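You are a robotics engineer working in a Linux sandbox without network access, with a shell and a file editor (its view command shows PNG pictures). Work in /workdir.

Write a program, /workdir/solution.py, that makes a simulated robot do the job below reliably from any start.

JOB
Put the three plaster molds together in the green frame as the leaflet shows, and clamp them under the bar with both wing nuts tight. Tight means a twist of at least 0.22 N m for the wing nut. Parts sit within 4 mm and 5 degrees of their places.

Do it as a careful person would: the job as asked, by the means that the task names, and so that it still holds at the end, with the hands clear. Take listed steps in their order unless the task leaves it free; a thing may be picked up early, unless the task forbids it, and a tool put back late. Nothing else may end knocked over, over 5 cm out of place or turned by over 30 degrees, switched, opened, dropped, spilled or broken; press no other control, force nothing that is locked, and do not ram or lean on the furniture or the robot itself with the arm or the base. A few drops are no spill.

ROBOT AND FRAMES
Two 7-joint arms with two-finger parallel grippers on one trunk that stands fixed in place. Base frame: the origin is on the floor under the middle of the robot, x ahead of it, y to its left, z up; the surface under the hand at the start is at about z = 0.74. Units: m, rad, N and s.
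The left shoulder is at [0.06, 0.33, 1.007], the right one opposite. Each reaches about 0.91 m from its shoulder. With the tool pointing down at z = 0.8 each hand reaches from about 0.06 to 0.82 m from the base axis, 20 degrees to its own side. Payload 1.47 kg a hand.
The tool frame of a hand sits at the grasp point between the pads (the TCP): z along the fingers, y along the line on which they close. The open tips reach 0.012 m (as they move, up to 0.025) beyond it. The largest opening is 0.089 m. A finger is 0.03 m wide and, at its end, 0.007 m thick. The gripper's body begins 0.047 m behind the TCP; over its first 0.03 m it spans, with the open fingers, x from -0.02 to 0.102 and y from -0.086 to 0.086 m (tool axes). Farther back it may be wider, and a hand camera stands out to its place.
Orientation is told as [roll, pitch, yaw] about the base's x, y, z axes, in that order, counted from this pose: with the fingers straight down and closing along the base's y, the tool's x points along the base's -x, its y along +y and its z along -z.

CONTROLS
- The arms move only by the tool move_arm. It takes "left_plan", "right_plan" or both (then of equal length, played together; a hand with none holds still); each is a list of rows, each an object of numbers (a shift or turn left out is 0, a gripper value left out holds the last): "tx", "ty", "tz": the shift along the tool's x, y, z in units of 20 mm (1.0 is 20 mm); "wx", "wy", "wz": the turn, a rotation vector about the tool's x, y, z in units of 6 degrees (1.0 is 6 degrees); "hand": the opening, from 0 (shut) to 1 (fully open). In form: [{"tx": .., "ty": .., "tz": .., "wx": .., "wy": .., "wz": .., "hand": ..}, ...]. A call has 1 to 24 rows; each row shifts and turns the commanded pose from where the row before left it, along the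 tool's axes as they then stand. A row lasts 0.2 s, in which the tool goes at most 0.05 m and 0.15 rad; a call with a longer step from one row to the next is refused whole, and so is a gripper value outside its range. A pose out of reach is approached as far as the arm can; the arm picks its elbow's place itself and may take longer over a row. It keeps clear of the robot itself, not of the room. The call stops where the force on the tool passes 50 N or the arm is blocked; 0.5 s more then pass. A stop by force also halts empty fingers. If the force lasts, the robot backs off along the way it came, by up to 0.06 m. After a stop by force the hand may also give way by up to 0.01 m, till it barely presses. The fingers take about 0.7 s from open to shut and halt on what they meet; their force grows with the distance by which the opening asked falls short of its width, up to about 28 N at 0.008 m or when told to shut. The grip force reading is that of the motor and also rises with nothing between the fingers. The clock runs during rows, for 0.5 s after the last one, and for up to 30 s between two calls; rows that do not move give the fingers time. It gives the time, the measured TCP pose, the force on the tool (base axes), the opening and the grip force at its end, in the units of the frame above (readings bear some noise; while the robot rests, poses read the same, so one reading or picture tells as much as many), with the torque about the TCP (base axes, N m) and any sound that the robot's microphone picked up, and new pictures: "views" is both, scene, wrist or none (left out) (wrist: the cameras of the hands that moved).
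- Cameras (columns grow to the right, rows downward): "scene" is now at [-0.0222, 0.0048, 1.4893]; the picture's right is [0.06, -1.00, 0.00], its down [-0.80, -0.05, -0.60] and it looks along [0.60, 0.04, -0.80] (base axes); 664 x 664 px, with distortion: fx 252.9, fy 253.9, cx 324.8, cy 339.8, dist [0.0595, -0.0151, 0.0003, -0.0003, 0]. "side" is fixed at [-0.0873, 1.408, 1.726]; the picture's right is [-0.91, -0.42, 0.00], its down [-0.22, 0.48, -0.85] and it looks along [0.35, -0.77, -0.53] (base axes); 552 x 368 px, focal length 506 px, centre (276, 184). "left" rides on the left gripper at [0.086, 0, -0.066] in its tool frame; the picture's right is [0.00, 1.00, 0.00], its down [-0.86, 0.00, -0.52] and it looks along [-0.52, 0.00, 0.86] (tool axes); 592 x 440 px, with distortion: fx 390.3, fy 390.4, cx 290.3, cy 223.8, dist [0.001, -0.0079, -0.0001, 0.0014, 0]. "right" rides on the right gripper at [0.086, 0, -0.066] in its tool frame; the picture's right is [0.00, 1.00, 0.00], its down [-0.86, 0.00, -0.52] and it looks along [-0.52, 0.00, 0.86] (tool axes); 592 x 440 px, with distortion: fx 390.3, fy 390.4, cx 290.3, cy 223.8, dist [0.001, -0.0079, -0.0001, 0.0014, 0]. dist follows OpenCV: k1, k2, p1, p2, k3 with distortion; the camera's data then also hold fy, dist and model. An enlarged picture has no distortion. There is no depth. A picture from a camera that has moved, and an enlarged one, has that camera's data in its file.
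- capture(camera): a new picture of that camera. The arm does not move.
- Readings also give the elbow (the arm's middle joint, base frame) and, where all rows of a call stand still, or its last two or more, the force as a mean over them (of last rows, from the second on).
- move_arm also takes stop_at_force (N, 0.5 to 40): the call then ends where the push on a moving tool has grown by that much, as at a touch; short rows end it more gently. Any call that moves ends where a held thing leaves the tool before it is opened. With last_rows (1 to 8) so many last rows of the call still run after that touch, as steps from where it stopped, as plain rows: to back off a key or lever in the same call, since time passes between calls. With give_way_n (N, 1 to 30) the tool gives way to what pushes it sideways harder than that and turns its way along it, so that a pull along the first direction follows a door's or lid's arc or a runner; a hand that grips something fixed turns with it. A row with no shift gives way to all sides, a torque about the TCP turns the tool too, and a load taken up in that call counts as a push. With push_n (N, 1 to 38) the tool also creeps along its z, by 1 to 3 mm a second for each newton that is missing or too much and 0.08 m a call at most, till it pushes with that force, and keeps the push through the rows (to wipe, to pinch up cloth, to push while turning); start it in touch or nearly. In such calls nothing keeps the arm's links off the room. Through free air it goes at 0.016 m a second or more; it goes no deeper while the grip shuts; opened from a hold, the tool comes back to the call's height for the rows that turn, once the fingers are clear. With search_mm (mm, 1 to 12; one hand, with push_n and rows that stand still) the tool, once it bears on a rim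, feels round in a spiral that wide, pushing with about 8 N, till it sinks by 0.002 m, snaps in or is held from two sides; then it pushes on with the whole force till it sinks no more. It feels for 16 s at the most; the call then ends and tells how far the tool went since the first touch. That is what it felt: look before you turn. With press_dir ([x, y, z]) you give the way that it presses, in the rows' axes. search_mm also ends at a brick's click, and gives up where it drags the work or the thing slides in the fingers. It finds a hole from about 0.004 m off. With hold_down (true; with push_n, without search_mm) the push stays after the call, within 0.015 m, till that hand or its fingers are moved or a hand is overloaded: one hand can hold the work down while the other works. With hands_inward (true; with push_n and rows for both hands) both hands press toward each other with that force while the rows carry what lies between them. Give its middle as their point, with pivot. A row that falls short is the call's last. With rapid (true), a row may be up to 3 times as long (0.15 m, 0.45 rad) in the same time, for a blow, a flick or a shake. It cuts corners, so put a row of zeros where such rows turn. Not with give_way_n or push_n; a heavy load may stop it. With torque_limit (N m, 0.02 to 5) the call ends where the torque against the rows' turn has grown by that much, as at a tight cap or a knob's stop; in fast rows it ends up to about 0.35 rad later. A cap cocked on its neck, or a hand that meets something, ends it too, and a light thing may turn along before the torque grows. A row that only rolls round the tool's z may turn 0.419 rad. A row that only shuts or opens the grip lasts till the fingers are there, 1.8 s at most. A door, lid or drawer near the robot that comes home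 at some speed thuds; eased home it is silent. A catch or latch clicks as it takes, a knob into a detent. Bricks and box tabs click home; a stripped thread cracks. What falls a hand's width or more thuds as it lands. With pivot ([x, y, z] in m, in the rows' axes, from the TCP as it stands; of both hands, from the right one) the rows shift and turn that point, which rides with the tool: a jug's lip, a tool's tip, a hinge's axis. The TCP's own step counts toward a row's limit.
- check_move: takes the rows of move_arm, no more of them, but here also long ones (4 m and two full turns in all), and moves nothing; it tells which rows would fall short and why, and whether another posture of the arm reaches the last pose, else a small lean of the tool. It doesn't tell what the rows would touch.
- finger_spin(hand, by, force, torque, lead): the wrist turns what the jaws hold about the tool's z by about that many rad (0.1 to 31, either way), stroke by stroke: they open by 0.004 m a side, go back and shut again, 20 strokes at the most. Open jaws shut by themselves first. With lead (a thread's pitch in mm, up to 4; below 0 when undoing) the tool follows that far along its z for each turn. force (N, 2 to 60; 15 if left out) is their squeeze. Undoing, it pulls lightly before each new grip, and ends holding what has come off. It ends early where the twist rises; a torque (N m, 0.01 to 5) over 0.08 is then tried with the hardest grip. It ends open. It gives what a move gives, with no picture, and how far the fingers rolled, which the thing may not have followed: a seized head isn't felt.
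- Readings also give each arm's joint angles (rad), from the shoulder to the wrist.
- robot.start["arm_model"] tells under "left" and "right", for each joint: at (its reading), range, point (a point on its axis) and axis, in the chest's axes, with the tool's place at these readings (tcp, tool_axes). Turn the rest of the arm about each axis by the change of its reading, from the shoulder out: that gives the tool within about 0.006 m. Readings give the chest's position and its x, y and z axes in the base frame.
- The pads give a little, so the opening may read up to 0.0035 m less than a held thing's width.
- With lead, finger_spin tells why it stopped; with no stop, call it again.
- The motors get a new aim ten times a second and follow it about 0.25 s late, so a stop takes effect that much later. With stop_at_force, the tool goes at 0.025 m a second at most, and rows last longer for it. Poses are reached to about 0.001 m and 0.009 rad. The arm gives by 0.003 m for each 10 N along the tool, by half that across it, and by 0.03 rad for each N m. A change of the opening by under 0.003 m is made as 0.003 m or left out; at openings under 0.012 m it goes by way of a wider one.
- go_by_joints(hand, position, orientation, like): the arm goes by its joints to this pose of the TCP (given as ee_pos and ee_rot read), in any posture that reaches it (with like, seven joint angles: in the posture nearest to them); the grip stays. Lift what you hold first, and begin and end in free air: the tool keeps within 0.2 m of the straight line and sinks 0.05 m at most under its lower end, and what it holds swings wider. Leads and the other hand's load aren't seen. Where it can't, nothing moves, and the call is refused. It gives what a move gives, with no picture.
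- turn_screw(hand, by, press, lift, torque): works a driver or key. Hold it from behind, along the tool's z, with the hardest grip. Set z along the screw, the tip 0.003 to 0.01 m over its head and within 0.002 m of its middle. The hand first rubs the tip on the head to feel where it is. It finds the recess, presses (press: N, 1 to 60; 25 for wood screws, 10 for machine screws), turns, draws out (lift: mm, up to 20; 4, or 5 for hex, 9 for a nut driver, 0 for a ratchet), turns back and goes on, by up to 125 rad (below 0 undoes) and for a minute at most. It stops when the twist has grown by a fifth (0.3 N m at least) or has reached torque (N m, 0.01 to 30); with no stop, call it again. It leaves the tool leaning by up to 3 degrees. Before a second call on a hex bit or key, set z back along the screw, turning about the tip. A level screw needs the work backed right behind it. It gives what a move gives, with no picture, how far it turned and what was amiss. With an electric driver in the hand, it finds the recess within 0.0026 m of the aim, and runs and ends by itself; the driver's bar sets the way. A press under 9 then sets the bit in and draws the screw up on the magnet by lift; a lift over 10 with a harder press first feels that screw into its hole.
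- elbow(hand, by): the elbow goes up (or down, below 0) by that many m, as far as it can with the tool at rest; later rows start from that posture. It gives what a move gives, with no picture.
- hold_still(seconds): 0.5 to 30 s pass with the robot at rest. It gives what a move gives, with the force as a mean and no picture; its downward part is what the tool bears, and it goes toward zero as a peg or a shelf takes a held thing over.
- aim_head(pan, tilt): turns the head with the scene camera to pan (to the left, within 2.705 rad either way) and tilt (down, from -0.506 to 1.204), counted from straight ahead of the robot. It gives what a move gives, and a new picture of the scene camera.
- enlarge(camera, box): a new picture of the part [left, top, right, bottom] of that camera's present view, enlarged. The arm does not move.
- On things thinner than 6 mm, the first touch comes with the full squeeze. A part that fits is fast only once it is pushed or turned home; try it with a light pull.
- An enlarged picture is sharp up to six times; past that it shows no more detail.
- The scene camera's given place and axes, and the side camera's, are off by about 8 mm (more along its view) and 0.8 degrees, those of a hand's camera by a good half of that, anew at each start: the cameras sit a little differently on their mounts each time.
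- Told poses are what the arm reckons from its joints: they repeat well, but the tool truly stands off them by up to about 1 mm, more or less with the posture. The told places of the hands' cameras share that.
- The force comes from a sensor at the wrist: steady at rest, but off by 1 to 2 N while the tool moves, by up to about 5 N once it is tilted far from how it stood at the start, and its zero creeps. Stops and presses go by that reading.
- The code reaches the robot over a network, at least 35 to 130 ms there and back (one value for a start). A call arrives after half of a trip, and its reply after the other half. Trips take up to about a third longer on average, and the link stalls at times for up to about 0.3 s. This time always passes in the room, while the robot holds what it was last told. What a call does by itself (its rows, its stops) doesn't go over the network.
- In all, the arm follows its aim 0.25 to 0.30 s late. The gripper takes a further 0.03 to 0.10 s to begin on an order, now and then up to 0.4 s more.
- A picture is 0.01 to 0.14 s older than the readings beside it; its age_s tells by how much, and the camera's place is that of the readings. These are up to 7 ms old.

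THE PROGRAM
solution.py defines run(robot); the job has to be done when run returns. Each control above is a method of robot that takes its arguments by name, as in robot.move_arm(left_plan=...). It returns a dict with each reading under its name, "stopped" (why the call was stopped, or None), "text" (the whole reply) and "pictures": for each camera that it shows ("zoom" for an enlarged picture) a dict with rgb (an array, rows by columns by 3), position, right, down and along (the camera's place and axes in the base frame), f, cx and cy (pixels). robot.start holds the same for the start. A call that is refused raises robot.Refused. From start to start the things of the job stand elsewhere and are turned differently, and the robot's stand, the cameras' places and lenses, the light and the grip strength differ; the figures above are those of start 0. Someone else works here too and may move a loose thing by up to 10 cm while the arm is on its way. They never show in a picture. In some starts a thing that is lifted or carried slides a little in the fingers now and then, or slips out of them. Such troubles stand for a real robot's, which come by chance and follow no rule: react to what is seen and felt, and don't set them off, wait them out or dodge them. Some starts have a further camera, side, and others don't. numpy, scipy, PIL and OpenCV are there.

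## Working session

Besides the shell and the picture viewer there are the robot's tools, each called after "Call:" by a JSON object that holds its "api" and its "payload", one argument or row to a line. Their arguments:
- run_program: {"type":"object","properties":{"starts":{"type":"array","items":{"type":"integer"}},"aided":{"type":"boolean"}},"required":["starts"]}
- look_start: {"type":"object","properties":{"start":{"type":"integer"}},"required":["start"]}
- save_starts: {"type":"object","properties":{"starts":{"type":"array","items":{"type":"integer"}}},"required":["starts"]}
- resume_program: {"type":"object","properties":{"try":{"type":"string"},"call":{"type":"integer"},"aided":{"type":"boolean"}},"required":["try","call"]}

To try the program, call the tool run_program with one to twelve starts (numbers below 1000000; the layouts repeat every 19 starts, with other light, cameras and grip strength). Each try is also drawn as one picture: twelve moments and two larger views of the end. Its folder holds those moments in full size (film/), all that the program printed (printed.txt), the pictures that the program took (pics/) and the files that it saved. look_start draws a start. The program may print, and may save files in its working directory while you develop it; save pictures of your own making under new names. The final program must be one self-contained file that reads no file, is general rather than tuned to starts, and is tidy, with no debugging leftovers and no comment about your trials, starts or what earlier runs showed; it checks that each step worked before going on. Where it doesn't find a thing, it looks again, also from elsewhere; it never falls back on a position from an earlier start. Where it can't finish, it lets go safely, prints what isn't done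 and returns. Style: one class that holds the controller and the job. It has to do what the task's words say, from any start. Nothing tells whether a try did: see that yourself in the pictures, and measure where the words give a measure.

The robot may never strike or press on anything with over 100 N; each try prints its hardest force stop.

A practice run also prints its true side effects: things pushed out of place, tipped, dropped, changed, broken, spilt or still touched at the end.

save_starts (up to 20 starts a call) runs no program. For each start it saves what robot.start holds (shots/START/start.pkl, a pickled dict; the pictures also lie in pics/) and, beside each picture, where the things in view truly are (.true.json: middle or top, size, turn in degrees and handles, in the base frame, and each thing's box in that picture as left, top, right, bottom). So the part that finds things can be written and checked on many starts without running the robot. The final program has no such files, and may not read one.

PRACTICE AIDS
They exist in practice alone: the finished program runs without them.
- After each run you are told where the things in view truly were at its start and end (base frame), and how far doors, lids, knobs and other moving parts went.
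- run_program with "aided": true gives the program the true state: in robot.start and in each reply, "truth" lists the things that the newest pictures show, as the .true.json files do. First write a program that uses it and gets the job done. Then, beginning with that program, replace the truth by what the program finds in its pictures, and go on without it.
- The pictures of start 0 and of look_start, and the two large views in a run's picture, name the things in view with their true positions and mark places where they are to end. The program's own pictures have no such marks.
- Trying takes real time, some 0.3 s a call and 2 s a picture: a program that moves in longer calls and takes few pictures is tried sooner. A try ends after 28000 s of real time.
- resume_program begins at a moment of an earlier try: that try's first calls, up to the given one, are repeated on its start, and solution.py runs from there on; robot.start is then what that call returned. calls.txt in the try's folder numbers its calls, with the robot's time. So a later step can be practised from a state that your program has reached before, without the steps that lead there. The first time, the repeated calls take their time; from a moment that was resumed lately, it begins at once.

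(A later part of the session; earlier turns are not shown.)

```bash
cd /workdir/dev && cat geo.py parts.py kin.py plan.py
```

```text
from functools import lru_cache
from itertools import product
from types import SimpleNamespace as Record

import cv2
import numpy as np
from numpy.lib.stride_tricks import sliding_window_view
from scipy.spatial import ConvexHull
from scipy.spatial.transform import Rotation

MM = 0.001
UP = np.array([0.0, 0.0, 1.0])


# ---------------------------------------------------------------- poses

def pose(rot=None, pos=(0.0, 0.0, 0.0)):
    """The 4 x 4 pose of a rotation matrix and a position."""
    out = np.eye(4)
    if rot is not None:
        out[:3, :3] = rot
    out[:3, 3] = pos
    return out


def turn(axis, degrees):
    return pose(Rotation.from_euler(axis, degrees, degrees=True).as_matrix())


def shift(x=0.0, y=0.0, z=0.0):
    return pose(None, (x, y, z))


def inverse(a):
    return pose(a[:3, :3].T, -a[:3, :3].T @ a[:3, 3])


def moved(a, points):
    return points @ a[:3, :3].T + a[:3, 3]


def from_twist(v):
    return pose(Rotation.from_rotvec(v[3:]).as_matrix(), v[:3])


def to_twist(a):
    return np.r_[a[:3, 3], Rotation.from_matrix(a[:3, :3]).as_rotvec()]


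def apart(a, b):
    """Distance (m) and angle (degrees) between two poses."""
    v = to_twist(inverse(a) @ b)
    return np.linalg.norm(v[:3]), np.degrees(np.linalg.norm(v[3:]))


def heading(a, axis=0):
    """The yaw (degrees) of one of a pose's axes."""
    return np.degrees(np.arctan2(a[1, axis], a[0, axis]))


def unit(v):
    return v / (np.linalg.norm(v, axis=-1, keepdims=True) + 1e-12)


# ---------------------------------------------------------------- shapes (given in mm)

def rect(x0, x1, y0, y1, z):
    return np.array([[x0, y0, z], [x1, y0, z], [x1, y1, z], [x0, y1, z]], float)


def plate(wide, deep, z, x=0.0):
    return rect(x - wide / 2, x + wide / 2, -deep / 2, deep / 2, z)


def ring(radius, z, x=0.0, count=20):
    a = np.arange(count) * 2 * np.pi / count
    return np.c_[x + radius * np.cos(a), radius * np.sin(a), np.full(count, z)]


def block(x0, x1, y0, y1, z0, z1):
    return np.r_[rect(x0, x1, y0, y1, z0), rect(x0, x1, y0, y1, z1)]


def closed(loop):
    return np.r_[loop, loop[:1]]


def cage(low, high):
    """The edges of the prism between two loops."""
    return [closed(low), closed(high)] + [np.array(pair) for pair in zip(low, high)]


def along_lines(lines, step):
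    """Evenly spaced points on polylines, and the lines' directions there."""
    points, tangents = [np.zeros((0, 3))], [np.zeros((0, 3))]
    for line in lines:
        for a, b in zip(line[:-1], line[1:]):
            count = max(1, int(round(np.linalg.norm(b - a) / step)))
            points.append(a + np.outer((np.arange(count) + 0.5) / count, b - a))
            tangents.append(np.tile(unit(b - a), (count, 1)))
    return np.vstack(points), np.vstack(tangents)


def shape(solids, lines, cones=(), step=2.5):
    """A body: convex solids that hide things, sharp edges, and cones (x, r0, z0, r1, z1)."""
    solids = [s * MM for s in solids]
    faces = [np.unique(np.round(ConvexHull(s).equations, 6) + 0.0, axis=0) for s in solids]
    most = max(len(f) for f in faces)
    planes = np.stack([np.resize(f, (most, 4)) for f in faces], axis=1).astype(np.float32)
    points, tangents = along_lines(lines, step)
    corners = np.vstack(solids)
    return Record(solids=solids, planes=planes, points=points * MM, tangents=tangents, step=step * MM,
                  cones=np.array(cones) * MM, corners=corners[ConvexHull(corners).vertices],
                  low=corners.min(0), high=corners.max(0), radius=np.linalg.norm(corners, axis=1).max())


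def heights(body, points):
    """How far points lie over the body's planes, by plane, solid and point."""
    return body.planes[..., :3] @ points.T.astype(np.float32) + body.planes[..., 3:]


def clearance(body, points):
    """About how far points are from the body; below 0 within it."""
    return heights(body, points).max(0).min(0)


def hidden(body, points, eye, skin=0.3 * MM):
    """Which points the body hides from the eye (all in the body's frame)."""
    start = heights(body, points) + skin
    rise = heights(body, eye[None]) + skin - start
    entering = rise < 0
    cut = -start / (rise + 1e-12)
    enter, leave = (cut * entering).max(0).clip(0), np.where(entering, 1, cut).min(0).clip(None, 1)
    return (enter < leave).any(0)


def seen_edges(body, eye):
    """The edge points and their directions that an eye (in the body's frame) sees."""
    lines = []
    for x, r0, z0, r1, z1 in body.cones:
        out = eye[:2] - (x, 0.0)
        reach = (r0 + (r1 - r0) * (eye[2] - z0) / (z1 - z0)) / (np.linalg.norm(out) + 1e-9)
        for side in (-1, 1) if abs(reach) < 1 else ():
            a = np.arctan2(out[1], out[0]) + side * np.arccos(reach)
            lines.append(np.array([[x + r * np.cos(a), r * np.sin(a), z] for r, z in ((r0, z0), (r1, z1))]))
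    points, tangents = along_lines(lines, body.step)
    points, tangents = np.vstack([body.points, points]), np.vstack([body.tangents, tangents])
    keep = ~hidden(body, points, eye)
    return points[keep], tangents[keep]
from geo import *
# ---------------------------------------------------------------- the things

TABLE, BOARD = 0.740, 0.752
FLOORS = BOARD + np.array([-12, 0, 10, 27, 89, 113]) * MM
POCKETS, STUDS = (-88, 0, 88), (-150, 150)


def frame_shape():
    solids, lines = [block(-168, 168, -56, 56, 0, 10)], cage(plate(336, 112, 0), plate(336, 112, 10))
    for x in POCKETS:
        for s in (-1, 1):
            solids.append(block(x + 27.5 * s, x + 30.5 * s, -46.5, 46.5, 0, 15))
            solids.append(block(x - 30.5, x + 30.5, 43.5 * s, 46.5 * s, 0, 15))
        lines += [closed(plate(55 + rim, 87 + rim, z, x)) for rim in (0, 6) for z in (10, 15)]
    solids += [np.r_[ring(4, 0, x, 8), ring(4, 139, x, 8)] for x in STUDS]
    lines += [closed(ring(3, 139, x, 8)) for x in STUDS]
    return shape(solids, lines, [(x, 4, 20, 4, 137) for x in STUDS], 4)


def bar_shape():
    low, high = plate(336, 44, -9), plate(336, 44, 9)
    holes = [ring(13.5, 9, x) for x in POCKETS] + [ring(5, 9, x, 12) for x in STUDS]
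    return shape([np.r_[low, high]], cage(low, high) + [closed(hole) for hole in holes], step=4)


def dished(height, side):
    """Solids and edges of a mold block with the tenons' recess in its top (1) or bottom (-1)."""
    z = side * height / 2
    back, face = plate(52, 84, -z), plate(52, 84, z)
    rim, floor = plate(41, 73, z), plate(38, 70, z - 5 * side)
    walls = [np.vstack([loop[[i - 1, i]] for loop in (back, face, rim, floor)]) for i in range(4)]
    return walls + [np.r_[back, plate(52, 84, z - 5 * side)]], cage(back, face) + cage(rim, floor)


def foot_shape():
    return shape(*dished(22, 1))


def collar_shape():
    solids, lines = dished(24, -1)
    return shape(solids, lines + [closed(ring(13, 12)), closed(ring(8, -7))])


def half_shape():
    """A mold half: the cavity faces -y, its neck is up, the ridge is at +x."""
    cavity = [(10, -33), (14.5, -24), (16, -15), (15.6, -5), (7, 19.6), (8, 33)]
    outline = np.array([[-20, -21], [-26, -21], [-26, 21], [26, 21], [26, -21], [23.8, -21],
                        [21.5, -23.3], [20, -21]], float)
    ends = [np.c_[outline, np.full(len(outline), z)] for z in (-28, 28)]
    solids = [block(-26, 26, -5, 21, -28, 28)]
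    lines = ends + [np.array([ends[0][i], ends[1][i]]) for i in (1, 2, 3, 4, 6)]
    for s, bore in ((-1, cavity[0][0]), (1, cavity[-1][0])):
        root, tip = rect(-20, 20, -21, 15, 28 * s), rect(-18.5, 18.5, -21, 13.5, 33 * s)
        mouth = ring(bore, 33 * s, 0, 16)[:9] - (0, 21, 0)
        lines += [root[[1, 2, 3, 0]], np.r_[mouth[:1], tip[[1, 2, 3, 0]], mouth[::-1]]]
        lines += [np.array(pair) for pair in zip(root, tip)]
        lines.append(np.array([[s * r, -21, z] for r, z in cavity]))
        solids.append(block(16 * s, 26 * s, -21, 21, -28, 28))
        solids.append(np.r_[rect(-20, 20, bore - 21, 15, 27 * s), rect(-18.5, 18.5, bore - 21, 13.5, 33 * s)])
        solids += [np.r_[rect(e * bore, e * 20, -21, 15, 28 * s), rect(e * bore, e * 18.5, -21, 13.5, 33 * s)]
                   for e in (-1, 1)]
    return shape(solids, lines)


def nut_shape():
    """A wing nut; its origin is 12 mm over its base."""
    wing = [(8.7, -9.3), (14.9, -7.8), (23, 2.4), (21.8, 10.8), (14, 11.1), (7.3, 0.2)]
    solids = [np.r_[ring(9.5, -12, 0, 12), ring(8.1, 0.2, 0, 12)]]
    lines = [closed(ring(r, z, 0, 14)) for r, z in ((9.5, -12), (8.1, 0.2), (4.85, 0.2), (4.85, -12))]
    for s in (-1, 1):
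        faces = [np.array([[s * x, y, z] for x, z in wing]) for y in (-1.65, 1.65)]
        solids.append(np.vstack(faces))
        lines += faces
    return shape(solids, lines, [(0, 9.5, -12, 8.1, 0.2)], 1.5)


def board_shape():
    """The board, and the table's front edge before it."""
    low, high = plate(780, 330, -12), plate(780, 330, 0)
    return shape([np.r_[low, high]], cage(low, high) + [rect(-390, 390, -205, 0, -12)[:2]], step=8)


def leaflet_shape():
    """The leaflet leans back (+y) on its wedge."""
    face = np.array([[-213, 0, 0], [213, 0, 0], [213, 160, 256], [-213, 160, 256]], float)
    wedge = np.r_[rect(-205, 205, 2, 190, 0), [[-205, 95, 150], [205, 95, 150]]]
    return shape([np.r_[face, face + (0, 2, -1)], wedge], [closed(face)], step=8)


def kind_of(body, tint, count, rests=((0, 0),), usual=1, twin=True):
    """A kind of thing. Its rests are turns about its x and y, the usual ones first; a twin looks
    the same half a turn on."""
    return Record(body=body, tint=tint, count=count, rests=[turn("xy", rest) for rest in rests], usual=usual,
                  spins=[turn("z", a) for a in ((0, 180) if twin else (0,))])


ON_ANY_FACE = ((0, 0), (180, 0), (90, 0), (0, 90), (-90, 0), (0, -90))
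KINDS = {"frame": kind_of(frame_shape(), "green", 1),
         "board": kind_of(board_shape(), None, 1),
         "leaflet": kind_of(leaflet_shape(), "pale", 1, twin=False),
         "bar": kind_of(bar_shape(), "yellow", 1),
         "foot": kind_of(foot_shape(), "pale", 3, ON_ANY_FACE[:4]),
         "half": kind_of(half_shape(), "pale", 6, ON_ANY_FACE, twin=False),
         "collar": kind_of(collar_shape(), "pink", 3, ON_ANY_FACE[:4]),
         "nut": kind_of(nut_shape(), "pale", 2, ((0, 0), (119, 0), (97, 18), (97, -18), (180, 0)), 2)}


def thing(kind, place):
    """A thing of the scene; its riders are the things that sit fast on it."""
    return Record(kind=kind, body=KINDS[kind].body, pose=place, riders=[])


def set_pose(item, place):
    for rider in item.riders:
        rider.pose = place @ inverse(item.pose) @ rider.pose
    item.pose = place


def but(items, *left_out):
    return [item for item in items if not any(item is other for other in left_out)]


def lowest(body, place):
    return moved(place, body.corners)[:, 2].min()


def set_on(body, rotation, x, y, z):
    """The pose of a body, so turned, that stands at (x, y) on a surface of height z."""
    return shift(x, y, z - lowest(body, rotation)) @ rotation


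def slots(kind, xs, y, z, yaw=0):
    return kind, [shift(x * MM, y * MM, z * MM) @ turn("z", yaw) for x in xs]


STEPS = {"feet": slots("foot", POCKETS, 0, 21),
         "far halves": slots("half", POCKETS, 21, 60),
         "near halves": slots("half", POCKETS, -21, 60, 180),
         "collars": slots("collar", POCKETS, 0, 101),
         "bar": slots("bar", (0,), 0, 122),
         "wing nuts": slots("nut", STUDS, 0, 150)}
from geo import *
# ---------------------------------------------------------------- arms

TOOL_DOWN = turn("y", 180)
SIDE = {"left": 1, "right": -1}


def arm_chain(model, chest):
    """An arm's joint screws and tool pose in the base frame."""
    axes = unit(np.array(model["axis"])) @ chest[:3, :3].T
    tool = pose(Rotation.from_matrix(np.array(model["tool_axes"]).T).as_matrix(), model["tcp"])
    return Record(at=np.array(model["at"]), limits=np.array(model["range"]), axes=axes,
                  cross=np.array([np.cross(np.eye(3), a) for a in axes]),
                  points=moved(chest, np.array(model["point"])), tool=chest @ tool,
                  sense=np.sign(np.dot(model["axis"][6], tool[:3, 2])))


def forward(chain, joints):
    """Tool poses, joint points and Jacobians for a batch of joint angles."""
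    angle = (joints - chain.at)[..., None, None]
    spins = np.eye(3) + np.sin(angle) * chain.cross + (1 - np.cos(angle)) * (chain.cross @ chain.cross)
    links = np.tile(np.eye(4), (len(joints), 7, 1, 1))
    links[..., :3, :3] = spins
    links[..., :3, 3] = chain.points - np.einsum("bjik,jk->bji", spins, chain.points)
    for j in range(1, 7):
        links[:, j] = links[:, j - 1] @ links[:, j]
    axes = np.einsum("bjik,jk->bji", links[..., :3, :3], chain.axes)
    points = np.einsum("bjik,jk->bji", links[..., :3, :3], chain.points) + links[..., :3, 3]
    tools = links[:, 6] @ chain.tool
    jacobians = np.concatenate([np.cross(axes, tools[:, None, :3, 3] - points), axes], axis=2)
    return tools, points, jacobians.transpose(0, 2, 1)


def follow(chain, joints, goals, rounds):
    """Damped least squares towards the goals, the elbow rising; gives joints and what is left."""
    for _ in range(rounds + 1):
        tools, points, jac = forward(chain, joints)
        spin = Rotation.from_matrix(goals[:, :3, :3] @ tools[:, :3, :3].transpose(0, 2, 1)).as_rotvec()
        error = np.c_[goals[:, :3, 3] - tools[:, :3, 3], spin]
        rise = np.zeros_like(joints)
        rise[:, :3] = np.cross(jac[:, 3:, :3].transpose(0, 2, 1), points[:, 3:4] - points[:, :3])[..., 2]
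        pull = error - np.einsum("bij,bj->bi", jac, rise)
        pull = np.linalg.solve(jac @ jac.transpose(0, 2, 1) + 1e-4 * np.eye(6), pull[..., None])
        step = rise + (jac.transpose(0, 2, 1) @ pull)[..., 0]
        joints = joints + step / np.maximum(1.0, np.abs(step).max(1, keepdims=True) / 0.4)
    return joints, np.linalg.norm(error * (1, 1, 1, 0.2, 0.2, 0.2), axis=1)


def postures(chain, goals):
    """Elbow-up joint angles for tool poses, and the room (rad) that each leaves to the arm's limits."""
    out = goals[:, :3, 3] - 0.25 * goals[:, :3, 2] - chain.points[0]
    joints = np.tile([0.0, 0.1, 0.0, 1.9, 0.0, 1.1, 0.0], (len(goals), 1))
    joints[:, 0] = np.arctan2(out[:, 1], out[:, 0]) * np.sign(chain.axes[0, 2])
    spin = forward(chain, joints)[0][:, :3, :3].transpose(0, 2, 1) @ goals[:, :3, :3]
    joints[:, 6] = chain.sense * np.arctan2(spin[:, 1, 0] - spin[:, 0, 1], spin[:, 0, 0] + spin[:, 1, 1])
    joints, error = follow(chain, joints, goals, 14)
    joints = (joints + np.pi) % (2 * np.pi) - np.pi
    room = np.minimum(joints - chain.limits[:, 0], chain.limits[:, 1] - joints) - (0, 0, 0, 0.1, 0.5, 0, 0.25)
    room[:, [3, 5]] = np.minimum(room[:, [3, 5]], joints[:, [3, 5]] - (0.45, 0.15))
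    return joints, np.where(error < 0.003, room.min(1), -1.0)


def glide(start, goal, extra_turns=0, step=0.045, swing=0.14):
    """Poses from start to goal: straight, tipping the shortest way while rolling about the tool."""
    za, zb = start[:3, 2], goal[:3, 2]
< truncated lines 357-427 >
... = (moved(item.pose, solid) - ORIGIN) / MM
            low = corners.min(0)[:2].astype(int).clip(0, CELLS)
            high = (corners.max(0)[:2].astype(int) + 2).clip(0, CELLS)
            patch = top[low[0]:high[0], low[1]:high[1]]
            x, y = np.ogrid[low[0]:high[0], low[1]:high[1]]
            roof = np.full(patch.shape, min(corners[:, 2].max(), 254))
            for a, b, c, d in np.unique(ConvexHull(corners).equations.round(4), axis=0):
                if c > -0.2:
                    roof = np.minimum(roof, (0.5 * np.hypot(a, b) - a * x - b * y - d) / max(c, 1e-3))
            outline = cv2.convexHull(np.rint(corners[:, 1::-1] - low[::-1]).astype(np.int32))
            if patch.size:
                inside = cv2.fillConvexPoly(np.zeros_like(patch), outline, 1)
                np.maximum(patch, inside * np.rint(roof.clip(0)).astype(np.uint8), out=patch)
    return top


def make_site(scene, misses=()):
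    """The relief of a scene, bare and widened by several margins, and the tool poses that failed in it."""
    top = relief(scene)
    tight, easy = (cv2.dilate(top, cv2.getStructuringElement(cv2.MORPH_ELLIPSE, (n, n))) for n in (5, 13))
    wide, far = (cv2.dilate(top, np.ones((n, n), np.uint8)) for n in (37, 111))
    return Record(top=top, tight=tight, easy=easy, wide=wide, far=far, misses=misses)


def depth_in(top, points):
    """How far the deepest of each set of points (axes before points) lies under a relief."""
    x, y = (((points[..., k, :] - ORIGIN[k]) / MM + 0.5).astype(np.int32).clip(0, CELLS[k] - 1) for k in (0, 1))
    return (top[x, y] * np.float32(MM) - points[..., 2, :]).max(-1) + TABLE


def carried(poses, points):
    poses = np.asarray(poses, np.float32)
    return poses[..., :3, :3] @ points.T.astype(np.float32) + poses[..., :3, 3:]


def backed_off(tools, distance):
    """Tool poses moved as nearly upwards as they can be along their pads."""
    across, out = tools[..., :3, 1], tools.copy()
    out[..., :3, 3] += distance * unit(UP - across * across[..., 2:])
    return out


def passage(top, margin, chain, joints, start, goal, points):
    """The poses that lead the hand's points from start to goal, a margin over a relief."""
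    level = np.array([start] + route(chain, joints, start, goal, step=min(0.03, 5 * margin))[0])
    z = level[:, 2, 3] + (depth_in(top, carried(level, points)) + margin).clip(0)
    z = np.maximum(z, np.minimum(np.maximum(np.r_[z[1:], 0], np.r_[0, z[:-1]]), z + 0.03))
    for _ in range(len(z) ** 2):
        z[1:-1] = np.maximum(z[1:-1], (z[:-2] + z[2:]) / 2)
    level[:, 2, 3] = z
    poses = glide(start, level[0]) + [level[0]]
    for a, b in zip(level, level[1:]):
        poses += glide(a, b, swing=0.145)
    return poses + [level[-1]] + glide(level[-1], goal)


# ---------------------------------------------------------------- grasps

def grasp_pose(axis, side, angle, anchor, across, past, width):
    """The tool's pose in a thing's frame. It closes along an axis, comes at an angle about it, and has
    its tips so far (mm) across and past an anchor."""
    closing = side * np.eye(3)[axis]
    ahead = Rotation.from_rotvec(np.radians(angle) * np.eye(3)[axis]).apply(-np.eye(3)[1 if axis == 2 else 2])
    tips = pose(np.c_[np.cross(closing, ahead), closing, ahead], np.multiply(anchor, MM))
    return tips @ shift(across * MM, 0, past * MM - finger_tip(width))


def block_grasps(size, axes):
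    """Grasps of a block (mm) along the axes, given with their costs; small or lopsided holds cost more."""
    grasps, half = [], np.array(size) / 2
    pad = np.stack(np.meshgrid(np.arange(-14, 15, 2), 0, np.arange(-39, 0, 2)), -1).reshape(-1, 3)
    for (axis, extra), side, angle, across, past in product(axes.items(), (1, -1), range(0, 360, 15),
                                                             (0, 10, -10, 20, -20), (4, 0, -5, -11, -18)):
        width = size[axis] * MM
        tool = grasp_pose(axis, side, angle, (0, 0, 0), across, past, width)
        touch = moved(tool, pad * MM + finger_tip(width) * UP) / MM
        touch = touch[(np.abs(touch) < half).all(1)]
        if len(touch) > 45 and half @ np.abs(tool[:3, 2]) + past < 44:
            weak = 2.5 * max(0, 1 - len(touch) / 110) + (np.linalg.norm(touch.mean(0)) / 25) ** 2
            grasps.append(Record(tool=tool, width=width, cost=extra + weak, final=True, rough=False))
    return grasps


def nut_grasps():
    """A nut is screwed on by the faces of its wings, and turned over by their tips."""
    grasps = [Record(tool=grasp_pose(1, side, 0, (0, 0, 0), 0, -2.5, 0.0033), width=0.0033, cost=0.0, final=True,
                     rough=False) for side in (1, -1)]
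    for side, angle, across, past in product((1, -1), range(0, 360, 5), (0, 5, -5, 9, -9), (3.5, 5, 8)):
        grasps.append(Record(tool=grasp_pose(0, side, angle, (0, 0, 2.4), across, past, 0.046), width=0.046,
                             cost=(across / 12) ** 2 + (8 - past) / 5, final=False, rough=False))
    return grasps


def pinches(nut):
    """Plumb grasps for a nut that lies askew, good only for moving it to level ground."""
    grasps = []
    for axis, yaw, lift in product((0, 2), (90, 270), np.arange(1.5, 14, 3) * MM):
        tool = shift(*nut.pose[:3, 3]) @ turn("z", heading(nut.pose, axis) + yaw) @ TOOL_DOWN
        corners = moved(inverse(tool) @ nut.pose, nut.body.corners)
        ends = corners[[corners[:, 1].argmin(), corners[:, 1].argmax()]]
        width, tips = round(np.ptp(ends[:, 1]), 3), corners[:, 2].max() - lift
        short = max(0.0, ends[:, 2].max() + 0.004 - tips)
        tool = tool @ shift(*ends.mean(0)[:2], tips - finger_tip(width))
        grasps.append(Record(tool=inverse(nut.pose) @ tool, width=width, cost=3 + 500 * short, final=False, rough=True))
    return grasps


GRASPS = {"foot": block_grasps((52, 84, 22), {0: 0, 1: 5, 2: 1}),
          "collar": block_grasps((52, 84, 24), {0: 0, 1: 5, 2: 1}),
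          "half": block_grasps((52, 43, 66), {0: 0, 1: 1.5, 2: 3}),
          "bar": block_grasps((60, 44, 18), {1: 0, 2: 1}),
          "nut": nut_grasps()}


# ---------------------------------------------------------------- planning

EASY = 7.0


def lean_of(tools):
    return np.degrees(np.arccos(-tools[..., 2, 2].clip(-1, 1)))


def lean_cost(tools):
    return np.where((lean_of(tools) < 68) & (np.abs(tools[..., 2, 1]) < 0.6), lean_of(tools) / 30, np.inf)


def crowding(site, tools, width):
    """The cost of the hand's coming near to things at the tool poses; infinite where it would touch."""
    points = carried(tools, hand_skin(width))
    depth = depth_in(site.tight, points)
    near = np.maximum(depth_in(site.easy, points), depth)
    askew = (depth < 0) & (np.abs(tools[:, 2, 1]) > 0.05)
    for distance in (0.02, 0.045):
        later = depth_in(site.tight, carried(backed_off(tools[askew], distance), hand_skin(width)))
        depth[askew] = np.maximum(depth[askew], later)
    return np.where(depth < -0.7 * MM, 1.5 * np.clip(near / (5 * MM) + 0.7, 0, 1), np.inf)


def straining(site, chain, tools):
    """The cost of an arm's reaching the tool poses and rising from them; infinite where it can't."""
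    both = np.r_[tools, shift(z=0.07) @ tools @ shift(z=-0.02)]
    joints, room = postures(chain, both)
    _, points, jacobians = forward(chain, joints)
    forearm = points[:, 4, :, None] + jacobians[:, 3:, 4, None] * np.array([0.0, 0.08, 0.16])
    own_side = np.minimum(*(np.sign(chain.points[0, 1]) * y for y in (both[:, 1, 3], points[:, 4, 1]))) > -0.22
    room = np.where(own_side & (depth_in(site.far, forearm) < -0.07), room, -1).reshape(2, -1).min(0)
    return np.where(room > 0, 2 * (1 - room / 0.4).clip(0), np.inf)


def effort(site, chains, tools, holds):
    """The costs of the holds (grasps by a hand) at their tool poses."""
    cost = lean_cost(tools)
    for missed in site.misses:
        gaps = np.linalg.norm(tools[:, :3] - missed[:3], axis=1)
        cost += 1.5 * (gaps < (0.3, 0.3, 0.3, 0.03)).all(1)
    for width in {hold.width for hold in holds}:
        some = np.isfinite(cost) & (np.array([hold.width for hold in holds]) == width)
        cost[some] += crowding(site, tools[some], width)
    for hand, chain in chains.items():
        some = np.isfinite(cost) & np.array([hold.hand == hand for hold in holds], bool)
        if some.any():
            cost[some] += straining(site, chain, tools[some])
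    return cost


def holds_at(site, chains, place, holds):
    """The holds that work on a thing at a place, with the effort added to their costs, best first."""
    costs = effort(site, chains, place @ np.array([hold.tool for hold in holds]), holds) if holds else []
    found = [Record(**dict(vars(hold), cost=hold.cost + cost, origin=hold))
             for hold, cost in zip(holds, costs) if cost < np.inf]
    return sorted(found, key=lambda hold: hold.cost)


def by_either_hand(grasps):
    return [Record(hand=hand, **vars(grasp)) for grasp in grasps for hand in SIDE]


def best_move(site, chains, holds, targets, extras, limit=np.inf):
    """The cheapest hold and target, with a cost under the limit; None if there is none."""
    if not holds:
        return None
    tools = (np.array(targets)[:, None] @ np.array([hold.tool for hold in holds])).reshape(-1, 4, 4)
    known = np.add.outer(extras, [hold.cost for hold in holds]).ravel()
    least, best = known + lean_cost(tools), None
    for some in np.array_split(np.argsort(least), len(least) // 120 + 1)[:50]:
        if least[some[0]] >= limit:
            break
        costs = known[some] + effort(site, chains, tools[some], [holds[k % len(holds)] for k in some])
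        if costs.min() < limit:
            limit, (target, hold) = costs.min(), divmod(some[costs.argmin()], len(holds))
            best = Record(cost=limit, hold=holds[hold], target=targets[target], final=False)
    return best


def free_spots(site, item):
    """Places on the bare board with room for a thing, and their costs: roomy and near ones cost less."""
    bare = cv2.distanceTransform((site.top == round((BOARD - TABLE) / MM)).astype(np.uint8), cv2.DIST_L2, 3)
    x, y = np.mgrid[0:CELLS[0]:5, 0:CELLS[1]:5].reshape(2, -1)
    room = bare[x, y] * MM - min(np.linalg.norm(item.body.high[:2]), 0.045)
    places, spots = np.c_[x, y][room > 0] * MM + ORIGIN[:2], []
    cost = 2 * (1 - room[room > 0] / 0.04).clip(0) + np.linalg.norm(places - item.pose[:2, 3], axis=1)
    while len(spots) < 14 and cost.size and cost.min() < np.inf:
        spots.append((places[cost.argmin()], cost.min()))
        cost[np.linalg.norm(places - spots[-1][0], axis=1) < 0.06] = np.inf
    return spots


def few_of(holds, count):
    """The best holds that differ in hand or direction."""
    kept = []
    for hold in sorted(holds, key=lambda hold: hold.cost):
        if all(hold.hand != other.hand or apart(hold.tool, other.tool)[1] > 12 for other in kept):
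            kept.append(hold)
        if len(kept) == count:
            break
    return kept


BARE = make_site([])


def on_bare_table(item, rest, holds):
    return holds_at(BARE, {}, set_on(item.body, rest, 0.5, 0.0, TABLE), holds)


def lay_down(site, chains, spots, item, holds, rest, slants, onward, limit):
    """The best move to a spot where a thing, let go at one of the slants, comes to a rest from which
    one of the onward holds (None: no matter) can take it."""
    places = np.array([set_on(item.body, turn("z", yaw) @ rest, *spot, BOARD)
                       for spot, _ in spots for yaw in range(0, 360, 20)]).reshape(-1, 4, 4)
    costs = np.repeat([cost for _, cost in spots], 18)
    costs[depth_in(site.easy, carried(places, item.body.points)) > MM] = np.inf
    if onward is not None:
        some = costs < limit
        costs[some] += np.min([hold.cost + effort(site, chains, places[some] @ hold.tool, [hold] * some.sum())
                               for hold in onward], axis=0)
    best, some = None, costs < limit
    for slant in slants if some.any() else ():
        usable = [hold.origin for hold in on_bare_table(item, rest @ turn("x", slant), holds)[:40]]
        targets = [set_on(item.body, pose(place[:3, :3]) @ turn("x", slant), *place[:2, 3], BOARD)
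                   for place in places[some]]
        move = best_move(site, chains, usable, targets, costs[some] + (slant / 22) ** 2, limit)
        if move:
            best, limit = move, move.cost
            best.rest = set_on(item.body, pose(move.target[:3, :3]) @ turn("x", -slant), *move.target[:2, 3], BOARD)
    return best


def ways_to_lie(kind):
    """The rests that a kind is laid down on, from upright to upside down, each with its slants."""
    if kind == "nut":
        return [[(np.eye(4), (0, 18, -18, 24, -24, 29, -29, 34, -34))], [(turn("x", a), (0,)) for a in (119, -119)]]
    rests = ([(0, 0)], [(90, 0), (-90, 0), (0, 90), (0, -90)], [(180, 0)])
    return [[(turn("xy", rest), (0,)) for rest in tier] for tier in rests]


def move_to_goal(site, chains, item, holds, goals):
    """The best move by one of the holds straight to one of the goals that nothing lies on."""
    ways = np.array([2 * apart(item.pose, goal)[0] for goal in goals])
    ways[depth_in(site.top, carried(goals, 0.7 * item.body.corners)) > 0.005] = np.inf
    best = best_move(site, chains, [hold for hold in holds if hold.final], goals, ways)
    if best:
        best.final = True
    return best


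def move_on(site, chains, spots, item, holds, goals):
    """The best move by one of the holds: to a goal, or else to a spot from where the thing can get there."""
    best = move_to_goal(site, chains, item, holds, goals)
    if not holds or (best and best.cost < EASY):
        return best
    final = by_either_hand(grasp for grasp in GRASPS[item.kind] if grasp.final)
    onward = [hold for goal in goals for hold in holds_at(site, chains, goal, final)]
    for tier in ways_to_lie(item.kind):
        for rest, slants in tier:
            usable = few_of(on_bare_table(item, rest, onward), 6)
            if usable:
                best = lay_down(site, chains, spots, item, holds, rest, slants, usable,
                                best.cost - 1 if best else np.inf) or best
        if best:
            break
        onward = [Record(**dict(vars(hold), cost=hold.cost + (slant / 22) ** 2))
                  for rest, slants in tier for slant in slants
                  for hold in on_bare_table(item, rest @ turn("x", slant), by_either_hand(GRASPS[item.kind]))]
    return best


def move_aside(site, chains, spots, item, holds):
    """The best move that takes a thing to one of the spots, lying much as it does."""
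    upwards = item.pose[2, :3]
    rests = [rest for tier in ways_to_lie(item.kind) for rest, _ in tier if rest[2, :3] @ upwards > 0.8]
    for rest in rests + [pose(item.pose[:3, :3])] * (item.kind == "nut"):
        best = lay_down(site, chains, spots, item, holds, rest, (0,), None, np.inf)
        if best:
            return best
    return None
```

```bash
cd /workdir/dev && sed -n 296,314p job.py; echo ------; sed -n 58,92p kin.py; echo ------; sed -n 1,48p plan.py
```

```text
        spins = [turn("z", a) for a in range(0, 360, 90)] if kind == "nut" else KINDS[kind].spins
        goals = [self.goal_in(kind, slot) @ spin for slot in places for spin in spins]
        loose = but(self.parts(), *self.frame.riders)
        options = [(item, *self.prospects(item)) for item in loose if item.kind == kind]
        for thorough in (False, True):
            moves = []
            for item, site, holds in options:
                move = (move_on(site, self.chains, free_spots(site, item), item, holds, goals) if thorough
                        else move_to_goal(site, self.chains, item, holds, goals))
                if move:
                    move.item, move.slot = item, None
                    if move.final:
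                        move.slot = min(places, key=lambda slot: apart(self.frame.pose @ slot, move.target)[0])
                    moves.append(move)
            best = min(moves, key=lambda move: move.cost, default=None)
            if best and (thorough or best.cost < EASY):
                return best
        return self.make_way([item for item, _, _ in options], goals, loose) if options else None

------
    room = np.minimum(joints - chain.limits[:, 0], chain.limits[:, 1] - joints) - (0, 0, 0, 0.1, 0.5, 0, 0.25)
    room[:, [3, 5]] = np.minimum(room[:, [3, 5]], joints[:, [3, 5]] - (0.45, 0.15))
    return joints, np.where(error < 0.003, room.min(1), -1.0)


def glide(start, goal, extra_turns=0, step=0.045, swing=0.14):
    """Poses from start to goal: straight, tipping the shortest way while rolling about the tool."""
    za, zb = start[:3, 2], goal[:3, 2]
    tip = unit(np.cross(za, zb)) * np.arccos(np.clip(za @ zb, -1, 1))
    rest = (Rotation.from_rotvec(tip).as_matrix() @ start[:3, :3]).T @ goal[:3, :3]
    roll = np.arctan2(rest[1, 0], rest[0, 0]) + 2 * np.pi * extra_turns
    way = goal[:3, 3] - start[:3, 3]
    count = int(max(np.linalg.norm(way) / step, np.hypot(np.linalg.norm(tip), roll) / swing)) + 1
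    return [pose(Rotation.from_rotvec(s * tip).as_matrix() @ start[:3, :3], start[:3, 3] + s * way)
            @ turn("z", np.degrees(s * roll)) for s in np.arange(1, count + 1) / count]


def route(chain, joints, start, goal, **pace):
    """The glide to the goal that keeps the last joint in range, and the joints at its end."""
    options = []
    for turns in (0, -1, 1):
        poses, end = glide(start, goal, turns, **pace), joints[None]
        for tool in poses[:-1:2] + poses[-1:]:
            end = follow(chain, end, tool[None], 1)[0]
        options.append((abs(end[0, 6]), poses, end[0]))
        if abs(end[0, 6]) < np.pi:
            break
    return min(options, key=lambda option: option[0])[1:]


def rows_of(start, poses):
    """The rows of move_arm that lead from start through the poses."""
    scale = np.repeat([0.02, np.radians(6)], 3)
    steps = [to_twist(inverse(a) @ b) / scale for a, b in zip([start] + poses[:-1], poses)]
    return [dict(zip(("tx", "ty", "tz", "wx", "wy", "wz"), map(float, step))) for step in steps]
------
from geo import *
from parts import *
from vis import *
from kin import *
# ---------------------------------------------------------------- room to move

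ORIGIN, CELLS = np.array([0.0, -0.8, TABLE]), (1100, 1600)
GAP = 3 * MM


def skin(low, high, step):
    """Points on the faces of the frustum between two rects."""
    counts = (np.ptp(np.r_[low, high], axis=0) / step).astype(int) + 2
    grid = np.stack(np.meshgrid(*[np.linspace(0, 1, n) for n in counts]), -1).reshape(-1, 3)
    grid = grid[(grid % 1 == 0).any(1)]
    first, last = (loop[0] + grid * (loop[2] - loop[0]) for loop in (low, high))
    return first + grid[:, 2:] * (last - first)


@lru_cache(maxsize=None)
def hand_skin(width, gap=GAP):
    """Points on a hand, in the tool's frame, whose fingers move between a width and a gap beyond it."""
    inner, outer, tip = width / 2 / MM, (width / 2 + gap) / MM, finger_tip(width) / MM
    pad = ((12.5, 7, 0), (15, 7, 3), (15, 7, 40))
    link = ((9, 7, 7), (9, 12.5, 10), (10, 12.5, 47), (10, 31, 64), (10, 41, 84), (10, 41, 100))
    patches = []
    for side in (-1, 1):
        for profile, step in ((pad, 4.5), (link, 8)):
            cuts = [rect(-x, x, side * inner, side * (outer + y), tip - back) for x, y, back in profile]
            patches += [skin(a, b, step) for a, b in zip(cuts, cuts[1:])]
    for low, high, step in ((rect(-25, 25, -53, 53, -47), rect(-35, 35, -53, 53, -150), 11),
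                            (rect(30, 110, -27, 27, -46), rect(30, 114, -27, 27, -102), 11),
                            (rect(-59, -30, -19, 19, -88), rect(-59, -30, -19, 19, -132), 11),
                            (plate(90, 90, -150), plate(100, 100, -300), 22)):
        patches.append(skin(low, high, step))
    return (np.vstack(patches) * MM).astype(np.float32)


def relief(scene):
    """The heights of the things' tops (mm over the table) on a grid of 1 mm."""
    top = np.zeros(CELLS, np.uint8)
    for item in scene:
        for solid in item.body.solids:
            corners = (moved(item.pose, solid) - ORIGIN) / MM
            low = corners.min(0)[:2].astype(int).clip(0, CELLS)
            high = (corners.max(0)[:2].astype(int) + 2).clip(0, CELLS)
            patch = top[low[0]:high[0], low[1]:high[1]]
            x, y = np.ogrid[low[0]:high[0], low[1]:high[1]]
```

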